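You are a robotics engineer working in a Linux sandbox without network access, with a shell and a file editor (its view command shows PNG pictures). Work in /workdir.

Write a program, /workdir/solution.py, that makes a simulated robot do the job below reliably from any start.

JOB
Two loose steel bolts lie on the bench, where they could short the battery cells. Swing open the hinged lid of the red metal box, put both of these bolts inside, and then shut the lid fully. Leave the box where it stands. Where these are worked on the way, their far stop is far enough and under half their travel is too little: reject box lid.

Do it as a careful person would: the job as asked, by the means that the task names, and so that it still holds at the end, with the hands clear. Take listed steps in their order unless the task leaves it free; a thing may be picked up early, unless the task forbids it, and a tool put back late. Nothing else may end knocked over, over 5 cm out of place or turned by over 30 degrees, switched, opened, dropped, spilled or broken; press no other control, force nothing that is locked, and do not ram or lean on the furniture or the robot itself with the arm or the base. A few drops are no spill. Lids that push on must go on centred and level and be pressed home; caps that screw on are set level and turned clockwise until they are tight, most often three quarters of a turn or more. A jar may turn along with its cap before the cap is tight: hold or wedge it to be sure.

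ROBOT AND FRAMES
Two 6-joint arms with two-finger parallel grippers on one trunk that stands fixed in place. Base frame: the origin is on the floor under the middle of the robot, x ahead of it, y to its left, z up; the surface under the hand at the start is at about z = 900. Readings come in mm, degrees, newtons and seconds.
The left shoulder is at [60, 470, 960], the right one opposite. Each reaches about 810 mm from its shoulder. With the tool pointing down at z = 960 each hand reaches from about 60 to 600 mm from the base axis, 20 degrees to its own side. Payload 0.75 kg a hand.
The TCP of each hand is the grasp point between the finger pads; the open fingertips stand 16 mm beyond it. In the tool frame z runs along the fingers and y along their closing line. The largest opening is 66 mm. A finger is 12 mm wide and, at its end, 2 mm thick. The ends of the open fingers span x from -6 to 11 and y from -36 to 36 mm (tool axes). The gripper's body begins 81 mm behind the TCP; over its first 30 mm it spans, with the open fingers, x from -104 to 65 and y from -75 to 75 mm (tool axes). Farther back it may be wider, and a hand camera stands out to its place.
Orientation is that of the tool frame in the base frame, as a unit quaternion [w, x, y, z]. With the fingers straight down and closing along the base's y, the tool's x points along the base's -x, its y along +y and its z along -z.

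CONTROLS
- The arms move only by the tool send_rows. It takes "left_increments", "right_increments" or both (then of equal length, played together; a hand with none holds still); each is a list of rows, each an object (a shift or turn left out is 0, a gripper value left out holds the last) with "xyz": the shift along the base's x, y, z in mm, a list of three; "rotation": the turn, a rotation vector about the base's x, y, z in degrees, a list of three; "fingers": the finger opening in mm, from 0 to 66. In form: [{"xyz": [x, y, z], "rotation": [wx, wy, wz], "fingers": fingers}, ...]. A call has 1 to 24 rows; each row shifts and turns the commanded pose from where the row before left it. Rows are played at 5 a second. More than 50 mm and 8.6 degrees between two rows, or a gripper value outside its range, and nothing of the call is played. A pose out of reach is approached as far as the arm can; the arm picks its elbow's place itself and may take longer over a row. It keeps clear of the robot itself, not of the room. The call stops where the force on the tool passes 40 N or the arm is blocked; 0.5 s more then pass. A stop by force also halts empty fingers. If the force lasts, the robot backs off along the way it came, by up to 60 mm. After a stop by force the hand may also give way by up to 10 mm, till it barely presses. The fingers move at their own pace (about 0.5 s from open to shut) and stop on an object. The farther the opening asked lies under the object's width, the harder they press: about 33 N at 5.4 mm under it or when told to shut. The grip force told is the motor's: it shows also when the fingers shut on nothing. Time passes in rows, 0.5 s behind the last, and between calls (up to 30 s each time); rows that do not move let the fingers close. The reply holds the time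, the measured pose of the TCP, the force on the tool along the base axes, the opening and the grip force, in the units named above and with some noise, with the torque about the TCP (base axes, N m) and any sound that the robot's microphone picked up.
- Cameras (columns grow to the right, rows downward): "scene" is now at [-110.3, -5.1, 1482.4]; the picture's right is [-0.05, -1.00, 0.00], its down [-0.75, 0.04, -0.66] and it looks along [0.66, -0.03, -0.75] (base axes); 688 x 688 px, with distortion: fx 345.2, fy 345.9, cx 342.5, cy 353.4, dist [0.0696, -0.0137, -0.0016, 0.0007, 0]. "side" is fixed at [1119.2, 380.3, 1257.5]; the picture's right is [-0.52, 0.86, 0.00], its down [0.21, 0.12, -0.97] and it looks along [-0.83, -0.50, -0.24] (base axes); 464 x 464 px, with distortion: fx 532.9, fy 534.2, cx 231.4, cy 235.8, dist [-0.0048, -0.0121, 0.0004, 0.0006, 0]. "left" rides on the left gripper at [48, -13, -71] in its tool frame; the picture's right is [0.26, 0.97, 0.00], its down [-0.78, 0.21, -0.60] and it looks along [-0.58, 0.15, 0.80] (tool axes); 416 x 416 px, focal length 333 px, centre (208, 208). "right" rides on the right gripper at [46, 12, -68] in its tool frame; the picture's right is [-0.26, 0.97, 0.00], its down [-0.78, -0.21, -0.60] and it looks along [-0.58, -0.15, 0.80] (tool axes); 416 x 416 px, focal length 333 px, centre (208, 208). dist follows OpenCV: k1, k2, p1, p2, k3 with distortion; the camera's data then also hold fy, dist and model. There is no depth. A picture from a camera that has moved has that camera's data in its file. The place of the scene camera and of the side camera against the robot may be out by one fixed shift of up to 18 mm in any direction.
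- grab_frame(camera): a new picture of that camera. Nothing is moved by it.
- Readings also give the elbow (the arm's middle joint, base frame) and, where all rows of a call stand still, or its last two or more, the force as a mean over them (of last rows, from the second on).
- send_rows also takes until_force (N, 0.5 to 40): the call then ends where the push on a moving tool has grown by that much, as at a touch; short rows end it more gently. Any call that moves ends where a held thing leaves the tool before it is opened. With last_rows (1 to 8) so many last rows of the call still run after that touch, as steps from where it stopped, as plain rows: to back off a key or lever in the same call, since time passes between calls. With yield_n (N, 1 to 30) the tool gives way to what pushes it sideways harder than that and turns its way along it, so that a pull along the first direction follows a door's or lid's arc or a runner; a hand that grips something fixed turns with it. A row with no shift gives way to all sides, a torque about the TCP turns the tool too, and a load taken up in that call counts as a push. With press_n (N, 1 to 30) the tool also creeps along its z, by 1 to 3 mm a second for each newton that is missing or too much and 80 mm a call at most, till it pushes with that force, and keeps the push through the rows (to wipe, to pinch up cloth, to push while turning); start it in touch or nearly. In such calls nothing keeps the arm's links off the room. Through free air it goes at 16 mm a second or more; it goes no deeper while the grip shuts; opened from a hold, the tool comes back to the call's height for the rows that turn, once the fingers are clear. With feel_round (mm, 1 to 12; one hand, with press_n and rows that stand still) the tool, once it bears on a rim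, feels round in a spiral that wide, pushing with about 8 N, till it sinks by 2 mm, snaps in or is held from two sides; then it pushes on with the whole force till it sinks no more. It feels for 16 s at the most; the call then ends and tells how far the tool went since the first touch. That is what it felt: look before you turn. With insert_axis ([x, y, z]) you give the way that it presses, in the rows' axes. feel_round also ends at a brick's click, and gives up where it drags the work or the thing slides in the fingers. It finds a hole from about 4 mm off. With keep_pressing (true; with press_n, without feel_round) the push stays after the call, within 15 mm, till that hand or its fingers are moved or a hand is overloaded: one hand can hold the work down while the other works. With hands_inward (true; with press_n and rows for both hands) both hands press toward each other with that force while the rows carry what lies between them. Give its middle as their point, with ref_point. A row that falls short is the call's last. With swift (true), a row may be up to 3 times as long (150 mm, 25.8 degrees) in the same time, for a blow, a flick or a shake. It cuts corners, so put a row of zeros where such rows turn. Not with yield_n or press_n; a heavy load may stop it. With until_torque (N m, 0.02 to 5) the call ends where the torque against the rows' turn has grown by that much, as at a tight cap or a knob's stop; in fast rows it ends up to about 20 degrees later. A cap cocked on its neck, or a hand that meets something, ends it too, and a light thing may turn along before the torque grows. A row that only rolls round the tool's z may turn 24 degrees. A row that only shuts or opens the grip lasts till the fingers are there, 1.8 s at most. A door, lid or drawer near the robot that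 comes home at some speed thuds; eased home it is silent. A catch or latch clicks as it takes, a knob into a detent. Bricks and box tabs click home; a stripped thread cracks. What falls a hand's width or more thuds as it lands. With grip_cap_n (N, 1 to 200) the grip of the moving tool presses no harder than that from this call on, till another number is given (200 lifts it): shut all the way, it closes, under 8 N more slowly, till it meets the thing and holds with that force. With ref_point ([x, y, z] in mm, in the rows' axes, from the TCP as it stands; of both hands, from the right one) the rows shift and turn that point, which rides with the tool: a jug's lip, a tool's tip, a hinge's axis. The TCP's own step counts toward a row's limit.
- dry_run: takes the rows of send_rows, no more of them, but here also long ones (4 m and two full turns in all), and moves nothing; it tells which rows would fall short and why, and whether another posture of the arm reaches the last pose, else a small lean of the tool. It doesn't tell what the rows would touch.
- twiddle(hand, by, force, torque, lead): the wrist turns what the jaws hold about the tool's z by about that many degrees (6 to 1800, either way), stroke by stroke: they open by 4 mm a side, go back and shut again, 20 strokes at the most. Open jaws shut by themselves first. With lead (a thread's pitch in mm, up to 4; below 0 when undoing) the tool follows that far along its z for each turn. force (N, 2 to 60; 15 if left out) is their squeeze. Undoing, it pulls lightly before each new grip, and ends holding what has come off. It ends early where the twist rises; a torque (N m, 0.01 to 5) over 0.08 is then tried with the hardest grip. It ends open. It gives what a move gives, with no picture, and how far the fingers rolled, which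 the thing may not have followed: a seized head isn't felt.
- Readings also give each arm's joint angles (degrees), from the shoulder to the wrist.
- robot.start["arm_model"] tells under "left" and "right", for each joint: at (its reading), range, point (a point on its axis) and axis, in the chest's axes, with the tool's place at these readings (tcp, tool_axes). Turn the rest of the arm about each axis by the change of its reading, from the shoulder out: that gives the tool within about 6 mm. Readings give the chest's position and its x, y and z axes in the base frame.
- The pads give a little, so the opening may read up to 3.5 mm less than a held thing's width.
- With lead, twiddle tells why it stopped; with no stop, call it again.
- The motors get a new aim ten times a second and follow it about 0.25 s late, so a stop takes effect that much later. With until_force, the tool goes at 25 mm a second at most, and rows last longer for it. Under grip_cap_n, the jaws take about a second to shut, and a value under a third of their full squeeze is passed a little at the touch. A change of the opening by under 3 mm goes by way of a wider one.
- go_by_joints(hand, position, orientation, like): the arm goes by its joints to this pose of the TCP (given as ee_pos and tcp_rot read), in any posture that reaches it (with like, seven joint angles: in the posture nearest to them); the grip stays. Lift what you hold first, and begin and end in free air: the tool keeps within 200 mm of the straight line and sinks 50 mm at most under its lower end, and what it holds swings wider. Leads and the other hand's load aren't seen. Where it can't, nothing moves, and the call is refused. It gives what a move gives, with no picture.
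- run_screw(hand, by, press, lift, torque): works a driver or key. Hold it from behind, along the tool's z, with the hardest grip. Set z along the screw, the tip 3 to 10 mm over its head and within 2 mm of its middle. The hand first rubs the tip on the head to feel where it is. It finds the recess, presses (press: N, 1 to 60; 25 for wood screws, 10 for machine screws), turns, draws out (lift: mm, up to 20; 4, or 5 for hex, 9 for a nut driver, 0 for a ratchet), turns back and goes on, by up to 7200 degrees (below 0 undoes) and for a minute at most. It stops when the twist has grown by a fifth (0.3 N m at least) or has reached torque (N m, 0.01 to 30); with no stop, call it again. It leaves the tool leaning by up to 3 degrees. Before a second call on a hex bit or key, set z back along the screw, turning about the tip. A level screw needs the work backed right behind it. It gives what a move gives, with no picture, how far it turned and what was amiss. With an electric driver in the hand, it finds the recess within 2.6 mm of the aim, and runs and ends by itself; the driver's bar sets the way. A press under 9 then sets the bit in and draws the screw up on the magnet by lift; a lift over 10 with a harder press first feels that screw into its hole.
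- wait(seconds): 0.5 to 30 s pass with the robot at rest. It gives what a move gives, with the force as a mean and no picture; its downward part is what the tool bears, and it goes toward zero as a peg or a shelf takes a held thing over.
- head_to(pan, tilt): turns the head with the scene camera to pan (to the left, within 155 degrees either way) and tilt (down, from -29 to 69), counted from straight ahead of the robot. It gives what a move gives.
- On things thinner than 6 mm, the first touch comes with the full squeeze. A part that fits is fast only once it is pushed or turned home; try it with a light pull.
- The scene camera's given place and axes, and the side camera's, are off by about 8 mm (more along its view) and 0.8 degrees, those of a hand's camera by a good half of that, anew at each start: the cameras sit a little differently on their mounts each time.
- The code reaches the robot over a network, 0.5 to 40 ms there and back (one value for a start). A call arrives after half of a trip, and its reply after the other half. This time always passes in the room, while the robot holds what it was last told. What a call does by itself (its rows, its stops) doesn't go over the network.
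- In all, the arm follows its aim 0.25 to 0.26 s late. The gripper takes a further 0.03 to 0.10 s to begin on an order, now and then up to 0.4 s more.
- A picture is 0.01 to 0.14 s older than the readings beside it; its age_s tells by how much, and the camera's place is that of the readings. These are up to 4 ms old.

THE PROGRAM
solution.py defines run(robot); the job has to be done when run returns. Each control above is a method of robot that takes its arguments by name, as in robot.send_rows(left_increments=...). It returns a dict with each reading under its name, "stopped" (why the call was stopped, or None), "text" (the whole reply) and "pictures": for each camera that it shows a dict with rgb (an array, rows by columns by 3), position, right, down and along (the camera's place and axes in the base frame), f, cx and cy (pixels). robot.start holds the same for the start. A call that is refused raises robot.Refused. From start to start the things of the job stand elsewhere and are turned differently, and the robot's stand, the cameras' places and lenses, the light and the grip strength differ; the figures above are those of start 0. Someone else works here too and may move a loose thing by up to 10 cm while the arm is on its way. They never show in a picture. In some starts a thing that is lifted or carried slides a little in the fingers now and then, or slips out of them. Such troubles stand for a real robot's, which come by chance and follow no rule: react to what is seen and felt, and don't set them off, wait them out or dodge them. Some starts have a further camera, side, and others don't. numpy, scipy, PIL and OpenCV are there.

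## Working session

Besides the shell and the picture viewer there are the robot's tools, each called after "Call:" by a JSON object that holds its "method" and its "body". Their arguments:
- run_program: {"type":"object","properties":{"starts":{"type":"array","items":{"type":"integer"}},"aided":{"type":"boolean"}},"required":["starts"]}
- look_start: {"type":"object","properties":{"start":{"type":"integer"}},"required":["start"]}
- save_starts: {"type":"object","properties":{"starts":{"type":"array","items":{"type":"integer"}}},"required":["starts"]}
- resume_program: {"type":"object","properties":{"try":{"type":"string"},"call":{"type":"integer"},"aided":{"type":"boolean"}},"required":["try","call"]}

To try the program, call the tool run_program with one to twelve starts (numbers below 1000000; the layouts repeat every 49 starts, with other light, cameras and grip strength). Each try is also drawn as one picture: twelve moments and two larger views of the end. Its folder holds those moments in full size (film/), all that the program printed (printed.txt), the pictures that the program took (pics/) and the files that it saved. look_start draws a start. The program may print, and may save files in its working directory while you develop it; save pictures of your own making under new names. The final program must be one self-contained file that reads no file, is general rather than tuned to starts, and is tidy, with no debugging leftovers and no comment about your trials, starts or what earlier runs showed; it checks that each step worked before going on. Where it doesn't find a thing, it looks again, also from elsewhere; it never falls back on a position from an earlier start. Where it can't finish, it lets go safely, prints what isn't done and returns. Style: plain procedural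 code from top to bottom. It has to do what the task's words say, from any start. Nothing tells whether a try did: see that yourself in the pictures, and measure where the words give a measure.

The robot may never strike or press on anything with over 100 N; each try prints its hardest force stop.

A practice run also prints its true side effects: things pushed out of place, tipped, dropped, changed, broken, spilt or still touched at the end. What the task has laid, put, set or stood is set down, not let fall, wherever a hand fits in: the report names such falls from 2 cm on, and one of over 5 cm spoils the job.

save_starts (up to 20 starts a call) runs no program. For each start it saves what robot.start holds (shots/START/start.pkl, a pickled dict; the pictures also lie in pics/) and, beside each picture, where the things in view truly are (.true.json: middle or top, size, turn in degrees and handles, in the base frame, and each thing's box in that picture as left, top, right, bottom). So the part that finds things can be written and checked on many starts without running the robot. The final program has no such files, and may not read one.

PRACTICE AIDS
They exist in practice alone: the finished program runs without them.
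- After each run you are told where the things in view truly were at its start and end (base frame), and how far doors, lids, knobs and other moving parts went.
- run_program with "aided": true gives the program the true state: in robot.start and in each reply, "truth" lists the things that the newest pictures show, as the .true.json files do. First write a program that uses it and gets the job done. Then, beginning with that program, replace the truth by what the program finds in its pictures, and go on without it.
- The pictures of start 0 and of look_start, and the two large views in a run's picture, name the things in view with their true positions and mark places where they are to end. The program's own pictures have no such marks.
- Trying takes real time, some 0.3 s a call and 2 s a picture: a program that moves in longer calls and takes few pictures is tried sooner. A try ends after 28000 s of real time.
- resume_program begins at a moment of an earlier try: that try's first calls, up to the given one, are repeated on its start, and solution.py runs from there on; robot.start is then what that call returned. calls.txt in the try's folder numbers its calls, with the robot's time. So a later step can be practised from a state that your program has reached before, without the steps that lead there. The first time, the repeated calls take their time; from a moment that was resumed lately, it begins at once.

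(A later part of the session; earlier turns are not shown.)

Call:
{"method": "run_program", "body": {"starts": [7,9,44,45,3,34], "aided": true}}

```text
start 7: the program ran to its end; ended at 285 s after 110 calls; force stops 0; side effects: none; picture: runs/009_start7/film.png
truly, at the start (base frame, mm): reject box lid middle [608.0, -110.0, 965.0], turned to -0.0 degrees (shut 0.0, open 105.0); bolt middle [573.0, 17.0, 909.0], turned -22.0 degrees; reject box middle [607.0, -113.0, 930.0], turned 153.0 degrees; bolt middle [430.0, 239.0, 909.0], turned 65.0 degrees; cleaning sponge middle [575.0, -315.0, 916.0]
truly, at the end (base frame, mm): reject box lid middle [608.0, -111.0, 965.0], turned to -0.0 degrees (shut 0.0, open 105.0); bolt middle [573.0, 17.0, 909.0], turned -22.0 degrees; reject box middle [607.0, -113.0, 930.0], turned 153.0 degrees; bolt middle [430.0, 239.0, 909.0], turned 65.0 degrees; cleaning sponge middle [575.0, -315.0, 916.0]; mode dial middle [660.0, -485.0, 962.0], turned to -0.0 degrees (shut -55.0, open 55.0); start button middle [650.0, -553.0, 955.0], slid to -0.0 (shut 0.0, open 4.0); air valve middle [652.0, 550.0, 954.0], turned to 0.0 degrees (shut 90.0, open 0.0); sprung contact pin middle [715.0, -400.0, 1075.0], slid to -0.0 (shut 0.0, open 3.0); bench scale tare button middle [544.0, -745.0, 919.0], slid to -0.0 (shut 0.0, open 2.0); contact arm middle [726.0, -400.0, 1075.0], turned to 108.0 degrees (shut 0.0, open 108.0); upper bench drawer middle [395.0, 350.0, 745.0], slid to 0.0 (shut 0.0, open 290.0)
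truly, parts that move: reject box lid turns from 0 (shut) to 105 (open) degrees: -0 at the start, -0 to -0 on the way, -0 at the end; air valve turns from 90 (shut) to 0 (open) degrees: 0 at the start, 0 to 0 on the way, 0 at the end; upper bench drawer slides from 0 (shut) to 290 (open) mm: 0 at the start, 0 to 0 on the way, 0 at the end; mode dial turns from -55 (shut) to 55 (open) degrees: -0 at the start, -0 to -0 on the way, -0 at the end; start button slides from 0 (shut) to 4 (open) mm: -0 at the start, -0 to -0 on the way, -0 at the end; contact arm turns from 0 (shut) to 108 (open) degrees: 108 at the start, 108 to 108 on the way, 108 at the end; bench scale tare button slides from 0 (shut) to 2 (open) mm: -0 at the start, -0 to -0 on the way, -0 at the end; spray bottle trigger turns from 0 (shut) to 20 (open) degrees: -0 at the start, -0 to -0 on the way, -0 at the end
Trouble: the fingers missed the handle.
Trouble: the fingers missed the handle.
Trouble: the fingers missed the handle.
Trouble: the fingers missed the handle.
Trouble: the fingers missed the handle.
Not done: opening the lid, putting both bolts into the box, shutting the lid.
NOTES  cpu 37

start 9: the program ran to its end; ended at 575 s after 205 calls; force stops 0; side effects: bolt was let fall 2 cm into its place; picture: runs/009_start9/film.png
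truly, at the start (base frame, mm): reject box lid middle [648.0, 53.0, 965.0], turned to -0.0 degrees (shut 0.0, open 105.0); bolt middle [561.0, 248.0, 909.0], turned -102.0 degrees; reject box middle [646.0, 51.0, 930.0], turned 131.0 degrees; bolt middle [428.0, 3.0, 909.0], turned -42.0 degrees; bench scale tare button middle [594.0, -695.0, 919.0], slid to -0.0 (shut 0.0, open 2.0); start button middle [700.0, -503.0, 955.0], slid to -0.0 (shut 0.0, open 4.0)
truly, at the end (base frame, mm): reject box lid middle [638.0, 52.0, 965.0], turned to -0.0 degrees (shut 0.0, open 105.0); bolt middle [646.0, 27.0, 911.0], turned 95.0 degrees; reject box middle [636.0, 51.0, 930.0], turned 133.0 degrees; bolt middle [624.0, 35.0, 919.0], turned 154.0 degrees; upper bench drawer middle [445.0, 400.0, 745.0], slid to 0.0 (shut 0.0, open 290.0)
truly, parts that move: reject box lid turns from 0 (shut) to 105 (open) degrees: -0 at the start, -0 to 105 on the way, -0 at the end; bench scale tare button slides from 0 (shut) to 2 (open) mm: -0 at the start, -0 to -0 on the way, -0 at the end; start button slides from 0 (shut) to 4 (open) mm: -0 at the start, -0 to -0 on the way, -0 at the end; upper bench drawer slides from 0 (shut) to 290 (open) mm: 0 at the start, 0 to 0 on the way, 0 at the end; contact arm turns from 0 (shut) to 108 (open) degrees: 108 at the start, 108 to 108 on the way, 108 at the end; mode dial turns from -55 (shut) to 55 (open) degrees: -0 at the start, -0 to -0 on the way, -0 at the end; air valve turns from 90 (shut) to 0 (open) degrees: 0 at the start, 0 to 0 on the way, 0 at the end
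Trouble: no bolt lies where one was seen.
Trouble: the left arm was stopped: stopped in row 11 (left hand): the held thing left the tool; the commanded pose is now the measured one.
Trouble: no bolt lies where one was seen.
Trouble: no bolt lies where one was seen.
Trouble: no bolt lies where one was seen.
Both bolts are in the box and the lid is shut.
NOTES STOP 107 send_rows stopped in row 11 (left hand): the held thing left the tool; the commanded pose is now the measured one cpu 120

start 44: the program ran to its end; ended at 166 s after 63 calls; force stops 1, the hardest at 40 N; side effects: reject box was pushed out of place; picture: runs/009_start44/film.png
truly, at the start (base frame, mm): reject box lid middle [574.0, -56.0, 965.0], turned to -0.0 degrees (shut 0.0, open 105.0); bolt middle [509.0, 143.0, 909.0], turned -101.0 degrees; reject box middle [576.0, -54.0, 930.0], turned -43.0 degrees; bolt middle [303.0, 188.0, 909.0], turned -83.0 degrees; bench scale tare button middle [544.0, -645.0, 919.0], slid to -0.0 (shut 0.0, open 2.0); bench scale middle [630.0, -590.0, 909.0], turned -90.0 degrees
truly, at the end (base frame, mm): reject box lid middle [596.0, -4.0, 965.0], turned to -0.0 degrees (shut 0.0, open 105.0); bolt middle [509.0, 143.0, 909.0], turned -101.0 degrees; reject box middle [597.0, -2.0, 930.0], turned -35.0 degrees; bolt middle [303.0, 188.0, 909.0], turned -83.0 degrees; bench scale tare button middle [544.0, -645.0, 919.0], slid to -0.0 (shut 0.0, open 2.0); start button middle [650.0, -453.0, 955.0], slid to -0.0 (shut 0.0, open 4.0); upper bench drawer middle [395.0, 450.0, 745.0], slid to 0.0 (shut 0.0, open 290.0); mode dial middle [660.0, -385.0, 962.0], turned to -0.0 degrees (shut -55.0, open 55.0); bench scale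 middle [630.0, -590.0, 909.0], turned -90.0 degrees; air valve middle [652.0, 650.0, 954.0], turned to 0.0 degrees (shut 90.0, open 0.0)
truly, parts that move: reject box lid turns from 0 (shut) to 105 (open) degrees: -0 at the start, -0 to 105 on the way, -0 at the end; bench scale tare button slides from 0 (shut) to 2 (open) mm: -0 at the start, -0 to -0 on the way, -0 at the end; upper bench drawer slides from 0 (shut) to 290 (open) mm: 0 at the start, 0 to 0 on the way, 0 at the end; start button slides from 0 (shut) to 4 (open) mm: -0 at the start, -0 to -0 on the way, -0 at the end; mode dial turns from -55 (shut) to 55 (open) degrees: -0 at the start, -0 to -0 on the way, -0 at the end; analyser power switch turns from 9 (shut) to -9 (open) degrees: 9 at the start, 9 to 9 on the way, 9 at the end; air valve turns from 90 (shut) to 0 (open) degrees: 0 at the start, 0 to 0 on the way, 0 at the end; contact arm turns from 0 (shut) to 108 (open) degrees: 108 at the start, 108 to 108 on the way, 108 at the end
Trouble: the red patch does not look like the box.
Trouble: the red patch does not look like the box.
Trouble: the red patch does not look like the box.
Trouble: the red patch does not look like the box.
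Trouble: the red patch does not look like the box.
Not done: opening the lid, putting both bolts into the box, shutting the lid.
NOTES STOP 55 send_rows stopped in row 5 (left hand): the force on the tool passed its limit at 40 N (the readings are from after the stop); the commanded pose is now the measured one; badfit 59 scene 0.33; badfit 60 scene 0.35; badfit 61 scene 0.34; badfit 62 scene 0.33; badfit 63 scene 0.35 cpu 21

start 45: the program ran to its end; ended at 256 s after 97 calls; force stops 0; side effects: none; picture: runs/009_start45/film.png
truly, at the start (base frame, mm): reject box lid middle [594.0, -16.0, 965.0], turned to -0.0 degrees (shut 0.0, open 105.0); bolt middle [557.0, 299.0, 909.0], turned -178.0 degrees; reject box middle [592.0, -18.0, 930.0], turned 124.0 degrees; bolt middle [464.0, 51.0, 909.0], turned -57.0 degrees; bench scale tare button middle [644.0, -645.0, 919.0], slid to -0.0 (shut 0.0, open 2.0)
truly, at the end (base frame, mm): reject box lid middle [594.0, -16.0, 965.0], turned to -0.0 degrees (shut 0.0, open 105.0); bolt middle [557.0, 299.0, 909.0], turned -178.0 degrees; reject box middle [592.0, -18.0, 930.0], turned 124.0 degrees; bolt middle [464.0, 51.0, 909.0], turned -57.0 degrees
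truly, parts that move: reject box lid turns from 0 (shut) to 105 (open) degrees: -0 at the start, -0 to 0.1 on the way, -0 at the end; bench scale tare button slides from 0 (shut) to 2 (open) mm: -0 at the start, -0 to -0 on the way, -0 at the end; contact arm turns from 0 (shut) to 108 (open) degrees: 108 at the start, 108 to 108 on the way, 108 at the end; mode dial turns from -55 (shut) to 55 (open) degrees: -0 at the start, -0 to -0 on the way, -0 at the end; start button slides from 0 (shut) to 4 (open) mm: -0 at the start, -0 to -0 on the way, -0 at the end; analyser power switch turns from 9 (shut) to -9 (open) degrees: 9 at the start, 9 to 9 on the way, 9 at the end; upper bench drawer slides from 0 (shut) to 290 (open) mm: 0 at the start, 0 to 0 on the way, 0 at the end
Trouble: the fingers missed the handle.
Trouble: the fingers missed the handle.
Trouble: the fingers missed the handle.
Trouble: the fingers missed the handle.
Trouble: the fingers missed the handle.
Not done: opening the lid, putting both bolts into the box, shutting the lid.
NOTES  cpu 35

start 3: the program ran to its end; ended at 326 s after 116 calls; force stops 0; side effects: none; picture: runs/009_start3/film.png
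truly, at the start (base frame, mm): reject box lid middle [526.0, 43.0, 965.0], turned to -0.0 degrees (shut 0.0, open 105.0); bolt middle [499.0, 159.0, 909.0], turned -43.0 degrees; reject box middle [527.0, 40.0, 930.0], turned -157.0 degrees; bolt middle [277.0, 180.0, 909.0], turned -170.0 degrees; bench scale tare button middle [544.0, -645.0, 919.0], slid to -0.0 (shut 0.0, open 2.0); start button middle [650.0, -453.0, 955.0], slid to -0.0 (shut 0.0, open 4.0); mode dial middle [660.0, -385.0, 962.0], turned to -0.0 degrees (shut -55.0, open 55.0); bench scale middle [630.0, -590.0, 909.0], turned -90.0 degrees; cleaning sponge middle [575.0, -215.0, 916.0]; analyser power switch middle [702.0, -453.0, 956.0], turned to 9.0 degrees (shut 9.0, open -9.0)
truly, at the end (base frame, mm): reject box lid middle [527.0, 44.0, 965.0], turned to -0.0 degrees (shut 0.0, open 105.0); bolt middle [499.0, 159.0, 909.0], turned -43.0 degrees; reject box middle [528.0, 42.0, 930.0], turned -157.0 degrees; bolt middle [277.0, 180.0, 909.0], turned -170.0 degrees; bench scale tare button middle [544.0, -645.0, 919.0], slid to -0.0 (shut 0.0, open 2.0); start button middle [650.0, -453.0, 955.0], slid to -0.0 (shut 0.0, open 4.0); mode dial middle [660.0, -385.0, 962.0], turned to -0.0 degrees (shut -55.0, open 55.0); upper bench drawer middle [395.0, 450.0, 745.0], slid to 0.0 (shut 0.0, open 290.0); bench scale middle [630.0, -590.0, 909.0], turned -90.0 degrees; cleaning sponge middle [575.0, -215.0, 916.0]
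truly, parts that move: reject box lid turns from 0 (shut) to 105 (open) degrees: -0 at the start, -0 to 77.2 on the way, -0 at the end; bench scale tare button slides from 0 (shut) to 2 (open) mm: -0 at the start, -0 to -0 on the way, -0 at the end; start button slides from 0 (shut) to 4 (open) mm: -0 at the start, -0 to -0 on the way, -0 at the end; mode dial turns from -55 (shut) to 55 (open) degrees: -0 at the start, -0 to -0 on the way, -0 at the end; analyser power switch turns from 9 (shut) to -9 (open) degrees: 9 at the start, 9 to 9 on the way, 9 at the end; upper bench drawer slides from 0 (shut) to 290 (open) mm: 0 at the start, 0 to 0 on the way, 0 at the end; air valve turns from 90 (shut) to 0 (open) degrees: 0 at the start, 0 to 0 on the way, 0 at the end; contact arm turns from 0 (shut) to 108 (open) degrees: 108 at the start, 108 to 108 on the way, 108 at the end
Trouble: the fingers missed the handle.
Trouble: the right arm was stopped: stopped in row 10 (right hand): the held thing left the tool; the commanded pose is now the measured one.
Trouble: the right arm was stopped: stopped in row 2 (right hand): the held thing left the tool; the commanded pose is now the measured one.
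Trouble: the right arm was stopped: stopped in row 1 (right hand): the held thing left the tool; the commanded pose is now the measured one.
Trouble: the right arm was stopped: stopped in row 18 (right hand): the held thing left the tool; the commanded pose is now the measured one.
Not done: opening the lid, putting both bolts into the box, shutting the lid.
NOTES STOP 62 send_rows stopped in row 10 (right hand): the held thing left the tool; the commanded pose is now the measured one; STOP 77 send_rows stopped in row 2 (right hand): the held thing left the tool; the commanded pose is now the measured one; STOP 94 send_rows stopped in row 1 (right hand): the held thing left the tool; the commanded pose is now the measured one; STOP 110 send_rows stopped in row 18 (right hand): the held thing left the tool; the commanded pose is now the measured one cpu 42

start 34: the program ran to its end; ended at 663 s after 241 calls; force stops 1, the hardest at 40 N; side effects: none; picture: runs/009_start34/film.png
truly, at the start (base frame, mm): reject box lid middle [579.0, -95.0, 965.0], turned to -0.0 degrees (shut 0.0, open 105.0); bolt middle [566.0, 106.0, 909.0], turned 102.0 degrees; reject box middle [581.0, -93.0, 930.0], turned -35.0 degrees; bolt middle [487.0, 131.0, 909.0], turned -109.0 degrees
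truly, at the end (base frame, mm): reject box lid middle [583.0, -90.0, 965.0], turned to -0.0 degrees (shut 0.0, open 105.0); bolt middle [615.0, -98.0, 913.0], turned 54.0 degrees; reject box middle [585.0, -88.0, 930.0], turned -36.0 degrees; bolt middle [575.0, -79.0, 913.0], turned -127.0 degrees; bench scale tare button middle [594.0, -695.0, 919.0], slid to -0.0 (shut 0.0, open 2.0); upper bench drawer middle [445.0, 400.0, 745.0], slid to 0.0 (shut 0.0, open 290.0)
truly, parts that move: reject box lid turns from 0 (shut) to 105 (open) degrees: -0 at the start, -0 to 105 on the way, -0 at the end; upper bench drawer slides from 0 (shut) to 290 (open) mm: 0 at the start, 0 to 0 on the way, 0 at the end; start button slides from 0 (shut) to 4 (open) mm: -0 at the start, -0 to -0 on the way, -0 at the end; bench scale tare button slides from 0 (shut) to 2 (open) mm: -0 at the start, -0 to -0 on the way, -0 at the end; contact arm turns from 0 (shut) to 108 (open) degrees: 108 at the start, 108 to 108 on the way, 108 at the end; mode dial turns from -55 (shut) to 55 (open) degrees: -0 at the start, -0 to -0 on the way, -0 at the end; spray bottle trigger turns from 0 (shut) to 20 (open) degrees: -0 at the start, -0 to -0 on the way, -0 at the end; analyser power switch turns from 9 (shut) to -9 (open) degrees: 9 at the start, 9 to 9 on the way, 9 at the end
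Trouble: no bolt lies where one was seen.
Trouble: the fingers missed the bolt.
Trouble: no bolt lies where one was seen.
Trouble: no bolt lies where one was seen.
Both bolts are in the box and the lid is shut.
NOTES STOP 214 send_rows stopped in row 3 (right hand): the force on the tool passed its limit at 40 N (the readings are from after the stop); the commanded pose is now the measured one cpu 131
```

```bash
cd /workdir && cat build.sh && wc -l src/*.py dev/wrap.py && cat src/p1.py src/p2.py
```

```text
cat src/p1.py src/p2.py src/p2b.py src/p3.py src/p4.py src/p5.py > final.py; cat final.py dev/wrap.py > solution.py; python3 -m py_compile solution.py
  128 src/p1.py
  143 src/p2.py
  115 src/p2b.py
  263 src/p3.py
  119 src/p4.py
  397 src/p5.py
   50 dev/wrap.py
 1215 total
"""Open the red box, put the two loose bolts into it, and shut it. Units: mm and degrees."""
import itertools

import cv2
import numpy as np
from scipy.ndimage import map_coordinates
from scipy.optimize import least_squares
from scipy.spatial.transform import Rotation

X, Y, Z = np.eye(3)
BENCH = 900.0
WORK_AREA = np.array([[200, -420], [780, 460.0]])
CELL = 1.5

# Arms. Joints: waist, shoulder, elbow, forearm roll, wrist pitch, tool roll.
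SIDE = {'left': 1.0, 'right': -1.0}
UPPER, FORE, HAND, CRANK = 305.8, 300.0, 199.7, 11.25
TOOL = np.array([[0, 0, 1.0], [0, 1, 0], [-1, 0, 0]])
JOINT_LOW = np.array([-60, -70, 27, -150, 12, -168])
JOINT_HIGH = np.array([110, 64, 165, 150, 121, 168])
TIP = np.array([2.8, 0, 16])

# Box frame: origin under its middle, x along the hinge, y toward the hinge.
# Lid frame: the same axes when shut, origin on the hinge.
BODY = np.array([[-75, -50, 0], [75, 50, 60.0]])
SLAB = np.array([[-77, -105, -1], [77, -1, 2.0]])
HINGE = np.array([0, 53, 62.0])
BAR = np.array([0, -83, 29.0])
OPEN = 105.0
BAR_WIDTH = 8.0

# A bolt is [x, y, yaw], the yaw pointing to its head.
BOLTS, SHANK, BOLT_HEIGHT = 2, 10.0, 7.0

# What the pictures refine. Arm: joint offsets, shift, camera turn. Scene camera: shift, turn.
# Box: x, y, yaw, lid angle.
PART = {'left': np.arange(12), 'right': np.arange(12, 24), 'scene': np.arange(24, 30), 'box': np.arange(30, 34)}
SPREAD = np.array(([0.7] * 3 + [2.7] * 3 + [5] * 3 + [0.5] * 3) * 2 + [12] * 3 + [0.6] * 3 + [100, 100, 90, 0.1])


class Trouble(Exception):
    """A step did not work; the text tells which."""


# ---------------------------------------------------------------- geometry

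def rot(axis, angle):
    """Rotation matrices about one unit axis, for one angle or an array of them."""
    a = np.radians(angle)[..., None, None]
    k = np.array([[0, -axis[2], axis[1]], [axis[2], 0, -axis[0]], [-axis[1], axis[0], 0]])
    return np.eye(3) + np.sin(a) * k + (1 - np.cos(a)) * (k @ k)


def turn(vector):
    return Rotation.from_rotvec(vector, degrees=True).as_matrix()


def norm(v):
    return np.sqrt(np.einsum('...i,...i->...', v, v))


def atan(y, x):
    return np.degrees(np.arctan2(y, x))


def acos(c):
    return np.degrees(np.arccos(np.clip(c, -1, 1)))


def shoulder(hand):
    return np.array([60.0, 470 * SIDE[hand], 960])


def forward(hand, q):
    """TCP position and tool axes for joint angles."""
    s = -SIDE[hand]
    waist = rot(Z, s * q[..., 0])
    upper = waist @ rot(Y, q[..., 1] + CRANK)
    fore = waist @ rot(Y, q[..., 1] + q[..., 2] - 90)
    wrist = fore @ rot(X, s * q[..., 3]) @ rot(Y, q[..., 4]) @ rot(X, s * q[..., 5])
    return shoulder(hand) + upper[..., 2] * UPPER + fore[..., 0] * FORE + wrist[..., 0] * HAND, wrist @ TOOL


def inverse(hand, p, axes):
    """Joint angles for tool poses. Out of reach, the elbow angle falls below its range."""
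    s = -SIDE[hand]
    w = p - axes[..., 2] * HAND - shoulder(hand)
    d = norm(w)
    waist = atan(w[..., 1], w[..., 0])
    lift = acos(w[..., 2] / d) - acos((UPPER ** 2 + d * d - FORE ** 2) / (2 * UPPER * d)) - CRANK
    elbow = acos((d * d - UPPER ** 2 - FORE ** 2) / (2 * UPPER * FORE)) + CRANK
    m = np.swapaxes(rot(Z, waist) @ rot(Y, lift + elbow - 90), -1, -2) @ axes @ TOOL.T
    return np.stack([s * waist, lift, elbow - np.maximum(d - UPPER - FORE, 0),
                     s * atan(m[..., 1, 0], -m[..., 2, 0]), acos(m[..., 0, 0]),
                     s * atan(m[..., 0, 1], m[..., 0, 2])], -1)


def home(hand):
    return inverse(hand, shoulder(hand) + [240, 0, 200], np.diag([-1.0, 1, -1]))


HOME = home('left')


def arm_shift(hand, errors):
    return errors[6:9] + forward(hand, HOME)[0] - forward(hand, HOME + errors[:6])[0]


def tool_pose(state, hand, q):
    """Where the tool truly is at these joint readings."""
    errors = state[PART[hand]]
    p, axes = forward(hand, q + errors[:6])
    return p + arm_shift(hand, errors), axes


def joints_for(state, hand, p, axes):
    """The joint readings at which the tool truly has this pose."""
    errors = state[PART[hand]]
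    return inverse(hand, p - arm_shift(hand, errors), axes) - errors[:6]


def from_box(box, points):
    return points @ rot(Z, box[2]).T + [box[0], box[1], BENCH]


def from_lid(box, points, angle):
    return from_box(box, points @ rot(-X, angle).T + HINGE)


# ---------------------------------------------------------------- seeing

BODY_POINTS = np.array([[sx * (70 + 5 * np.cos(a)), sy * (45 + 5 * np.sin(a)), z] for sx in (-1, 1) for sy in (-1, 1)
                        for a in np.radians([0, 45, 90]) for z in BODY[:, 2]])
SLAB_POINTS = np.array(list(itertools.product(*SLAB.T)))
BAR_POINTS = BAR + np.outer(np.linspace(-32, 32, 17), X)
STEEL_POINTS = np.vstack([BAR_POINTS, np.outer(np.linspace(-60, 60, 31), X)]
                         + [BAR + x * X - np.outer(np.linspace(0, 24, 7), Z) for x in (-35, 35)])


def sample(image, uv):
    return map_coordinates(image, [uv[..., 1], uv[..., 0]], order=1, mode='nearest')


def given_axes(pic):
    u, _, v = np.linalg.svd(np.array([pic['right'], pic['down'], pic['along']], float).T)
    return u @ v


def project(pic, place, points):
    local = (points - place[0]) @ place[1]
    depth = np.maximum(local[..., 2], 1.0)
    x, y = local[..., 0] / depth, local[..., 1] / depth
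    if 'dist' in pic:
        k1, k2, p1, p2, k3 = pic['dist']
        r = np.minimum(x * x + y * y, 3)
        gain = 1 + k1 * r + k2 * r ** 2 + k3 * r ** 3
        x, y = x * gain + 2 * p1 * x * y + p2 * (r + 2 * x * x), y * gain + p1 * (r + 2 * y * y) + 2 * p2 * x * y
    return np.stack([pic['f'] * x + pic['cx'], pic.get('fy', pic['f']) * y + pic['cy']], -1)


def camera_place(state, pic):
    """True position and axes of the camera that took a picture."""
    errors = state[PART[pic['name']]]
    if pic['name'] == 'scene':
        return pic['position'] + errors[:3], turn(errors[3:]) @ given_axes(pic)
    p, axes = tool_pose(state, pic['name'], pic['joints'])
    axes = axes @ turn(errors[9:])
    return p + axes @ pic['mount'][0], axes @ pic['mount'][1]


def find_mount(hand, pic, tool_axes, width):
    """Place of a hand camera in the tool frame, from the outline of the dark fingertips."""
    outline = np.array([[[x, s * (width / 2 + y), z] for x, y, z in
                         [(12.6, 10.5, -4), (7.9, 0.3, 16), (-2.1, 0, 16), (-8.8, 1.7, -4)]][::s] for s in (-1, 1)])
    axes = tool_axes.T @ given_axes(pic)
    position = np.array([48.1, -12.8 * SIDE[hand], -70.8])
    light = cv2.GaussianBlur(pic['rgb'].max(2).astype(np.float32), (0, 0), 0.8)
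    for span, step, gap in [(15, 1.5, 4), (3, 0.5, 1.5), (0.5, 0.125, 1.2)]:
        tries = position + np.array(list(itertools.product(np.arange(-span, span + 0.01, step), repeat=3)))
        uv = project(pic, (tries[:, None, None], axes), outline)
        edges = np.diff(uv, axis=2)
        normals = (edges[..., ::-1] * [1, -1] / norm(edges)[..., None])[:, :, :, None] * gap
        points = uv[:, :, :-1, None] + edges[:, :, :, None] * np.linspace(0.1, 0.9, 6)[:, None]
        outer, inner = sample(light, points - normals), sample(light, points + normals)
        contrast = (outer - inner) / (outer + inner + 20) if gap > 2 else outer - inner
        position = tries[contrast.mean((1, 2, 3)).argmax()]
    return position, axes


def redness(pic):
    """How red each pixel is, and the mask of the clearly red ones."""
    rgb = cv2.GaussianBlur(pic['rgb'].astype(np.float32), (0, 0), 0.7)
    red = rgb[..., 0] - rgb[..., 1:].max(2)
    mask = (red > 18) & (red > 0.2 * rgb[..., 0]) & (rgb[..., 0] > 55) & (rgb[..., 1] - rgb[..., 2] < 0.5 * red)
    return red, cv2.morphologyEx(mask.astype(np.uint8), cv2.MORPH_OPEN, np.ones((3, 3)))


def largest_patch(mask):
    count, labels, stats, _ = cv2.connectedComponentsWithStats(cv2.dilate(mask, np.ones((9, 9))))
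    return mask * (labels == 1 + stats[1:, 4].argmax()) if count > 1 else mask


def red_outline(pic, red, mask):
    """Points where the red of the mask meets something light, to a fraction of a pixel."""
    contours = cv2.findContours(mask, cv2.RETR_EXTERNAL, cv2.CHAIN_APPROX_NONE)[0]
    points = np.vstack([c[:, 0] for c in contours]).astype(float)
    slope = np.gradient(cv2.GaussianBlur(mask.astype(np.float32), (0, 0), 2))
    normals = -np.stack([sample(s, points) for s in slope[::-1]], -1)
    normals /= norm(normals)[:, None] + 1e-9
    steps = np.arange(-4, 4.1, 0.5)
    lines = points[:, None] + normals[:, None] * steps[:, None]
    weight = np.maximum(-np.diff(sample(red, lines)), 0) ** 3
    offset = weight @ (steps[1:] - 0.25) / (weight.sum(1) + 1e-9)
    light = pic['rgb'][..., 1].astype(np.float32)
    good = (lines.min((1, 2)) > 0) & (lines.max((1, 2)) < len(mask) - 1)
    good &= sample(light, lines[:, -1]) > 0.45 * np.percentile(light, 85)
    return (points + normals * offset[:, None])[good]


def hull_distance(corners, points):
    hull = corners[cv2.convexHull(corners.astype(np.float32), returnPoints=False)[:, 0]]
    edges = np.roll(hull, -1, 0) - hull
    normals = edges[:, ::-1] * [1, -1] / (norm(edges)[:, None] + 1e-9)
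    return (points @ normals.T - (hull * normals).sum(1)).max(1)


def box_corners(pic, place, box):
    """The corners of body and lid in a picture."""
    return [project(pic, place, part) for part in (from_box(box, BODY_POINTS), from_lid(box, SLAB_POINTS, box[3]))]


def box_mask(pic, place, box):
    mask = np.zeros(pic['rgb'].shape[:2], np.uint8)
    for corners in box_corners(pic, place, box):
        cv2.fillConvexPoly(mask, cv2.convexHull(np.clip(corners * 8, -1e5, 1e5).astype(np.int32)), 1, shift=3)
    return mask


def fit_outline(state, cov, pic, outline):
    """Refine box and camera errors together, so that the box model fits its outline in a picture."""
    index = np.r_[PART[pic['name']], PART['box']]
    root = np.linalg.cholesky(cov[np.ix_(index, index)])
    basis = cov[:, index] @ np.linalg.inv(root).T
    n = len(index)

    def model(z):
        now = state + basis @ z[:n]
        position, axes = camera_place(now, pic)
        return (position + 0.8 * z[n:n + 3], turn(0.2 * z[n + 3:n + 6]) @ axes), now[PART['box']]

    def misfit(z, points):
        blur = 0.7 + 0.3 * z[-1]
        return np.minimum(*[hull_distance(corners, points) for corners in box_corners(pic, *model(z))]) + blur

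    def residuals(z, points, scale):
        d = misfit(z, points) / scale
        return np.r_[np.sign(d) * np.sqrt(np.log1p(d * d)) * (0.7 + scale / 8), z]

    z = np.zeros(n + 7)
    outermost = hull_distance(outline, outline) > -2.5
    for scale in (25, 5, 1.5, 0.8):
        place, box = model(z)
        steel = from_lid(box, STEEL_POINTS, box[3])
        gap = norm(outline[:, None] - project(pic, place, steel)) - 5 * pic['f'] / norm(steel - place[0])
        points = outline[((gap.min(1) > 2) | (scale > 2)) & (outermost | (scale < 1))]
        points = points[::len(points) // 150 + 1]
        fit = least_squares(residuals, z, args=(points, scale), max_nfev=25, ftol=1e-4)
        z = fit.x
    left = np.linalg.inv(fit.jac.T @ fit.jac)[:n, :n]
    return state + basis @ z[:n], cov - basis @ (np.eye(n) - left) @ basis.T, np.mean(abs(misfit(z, points)) < 1.2), z
```

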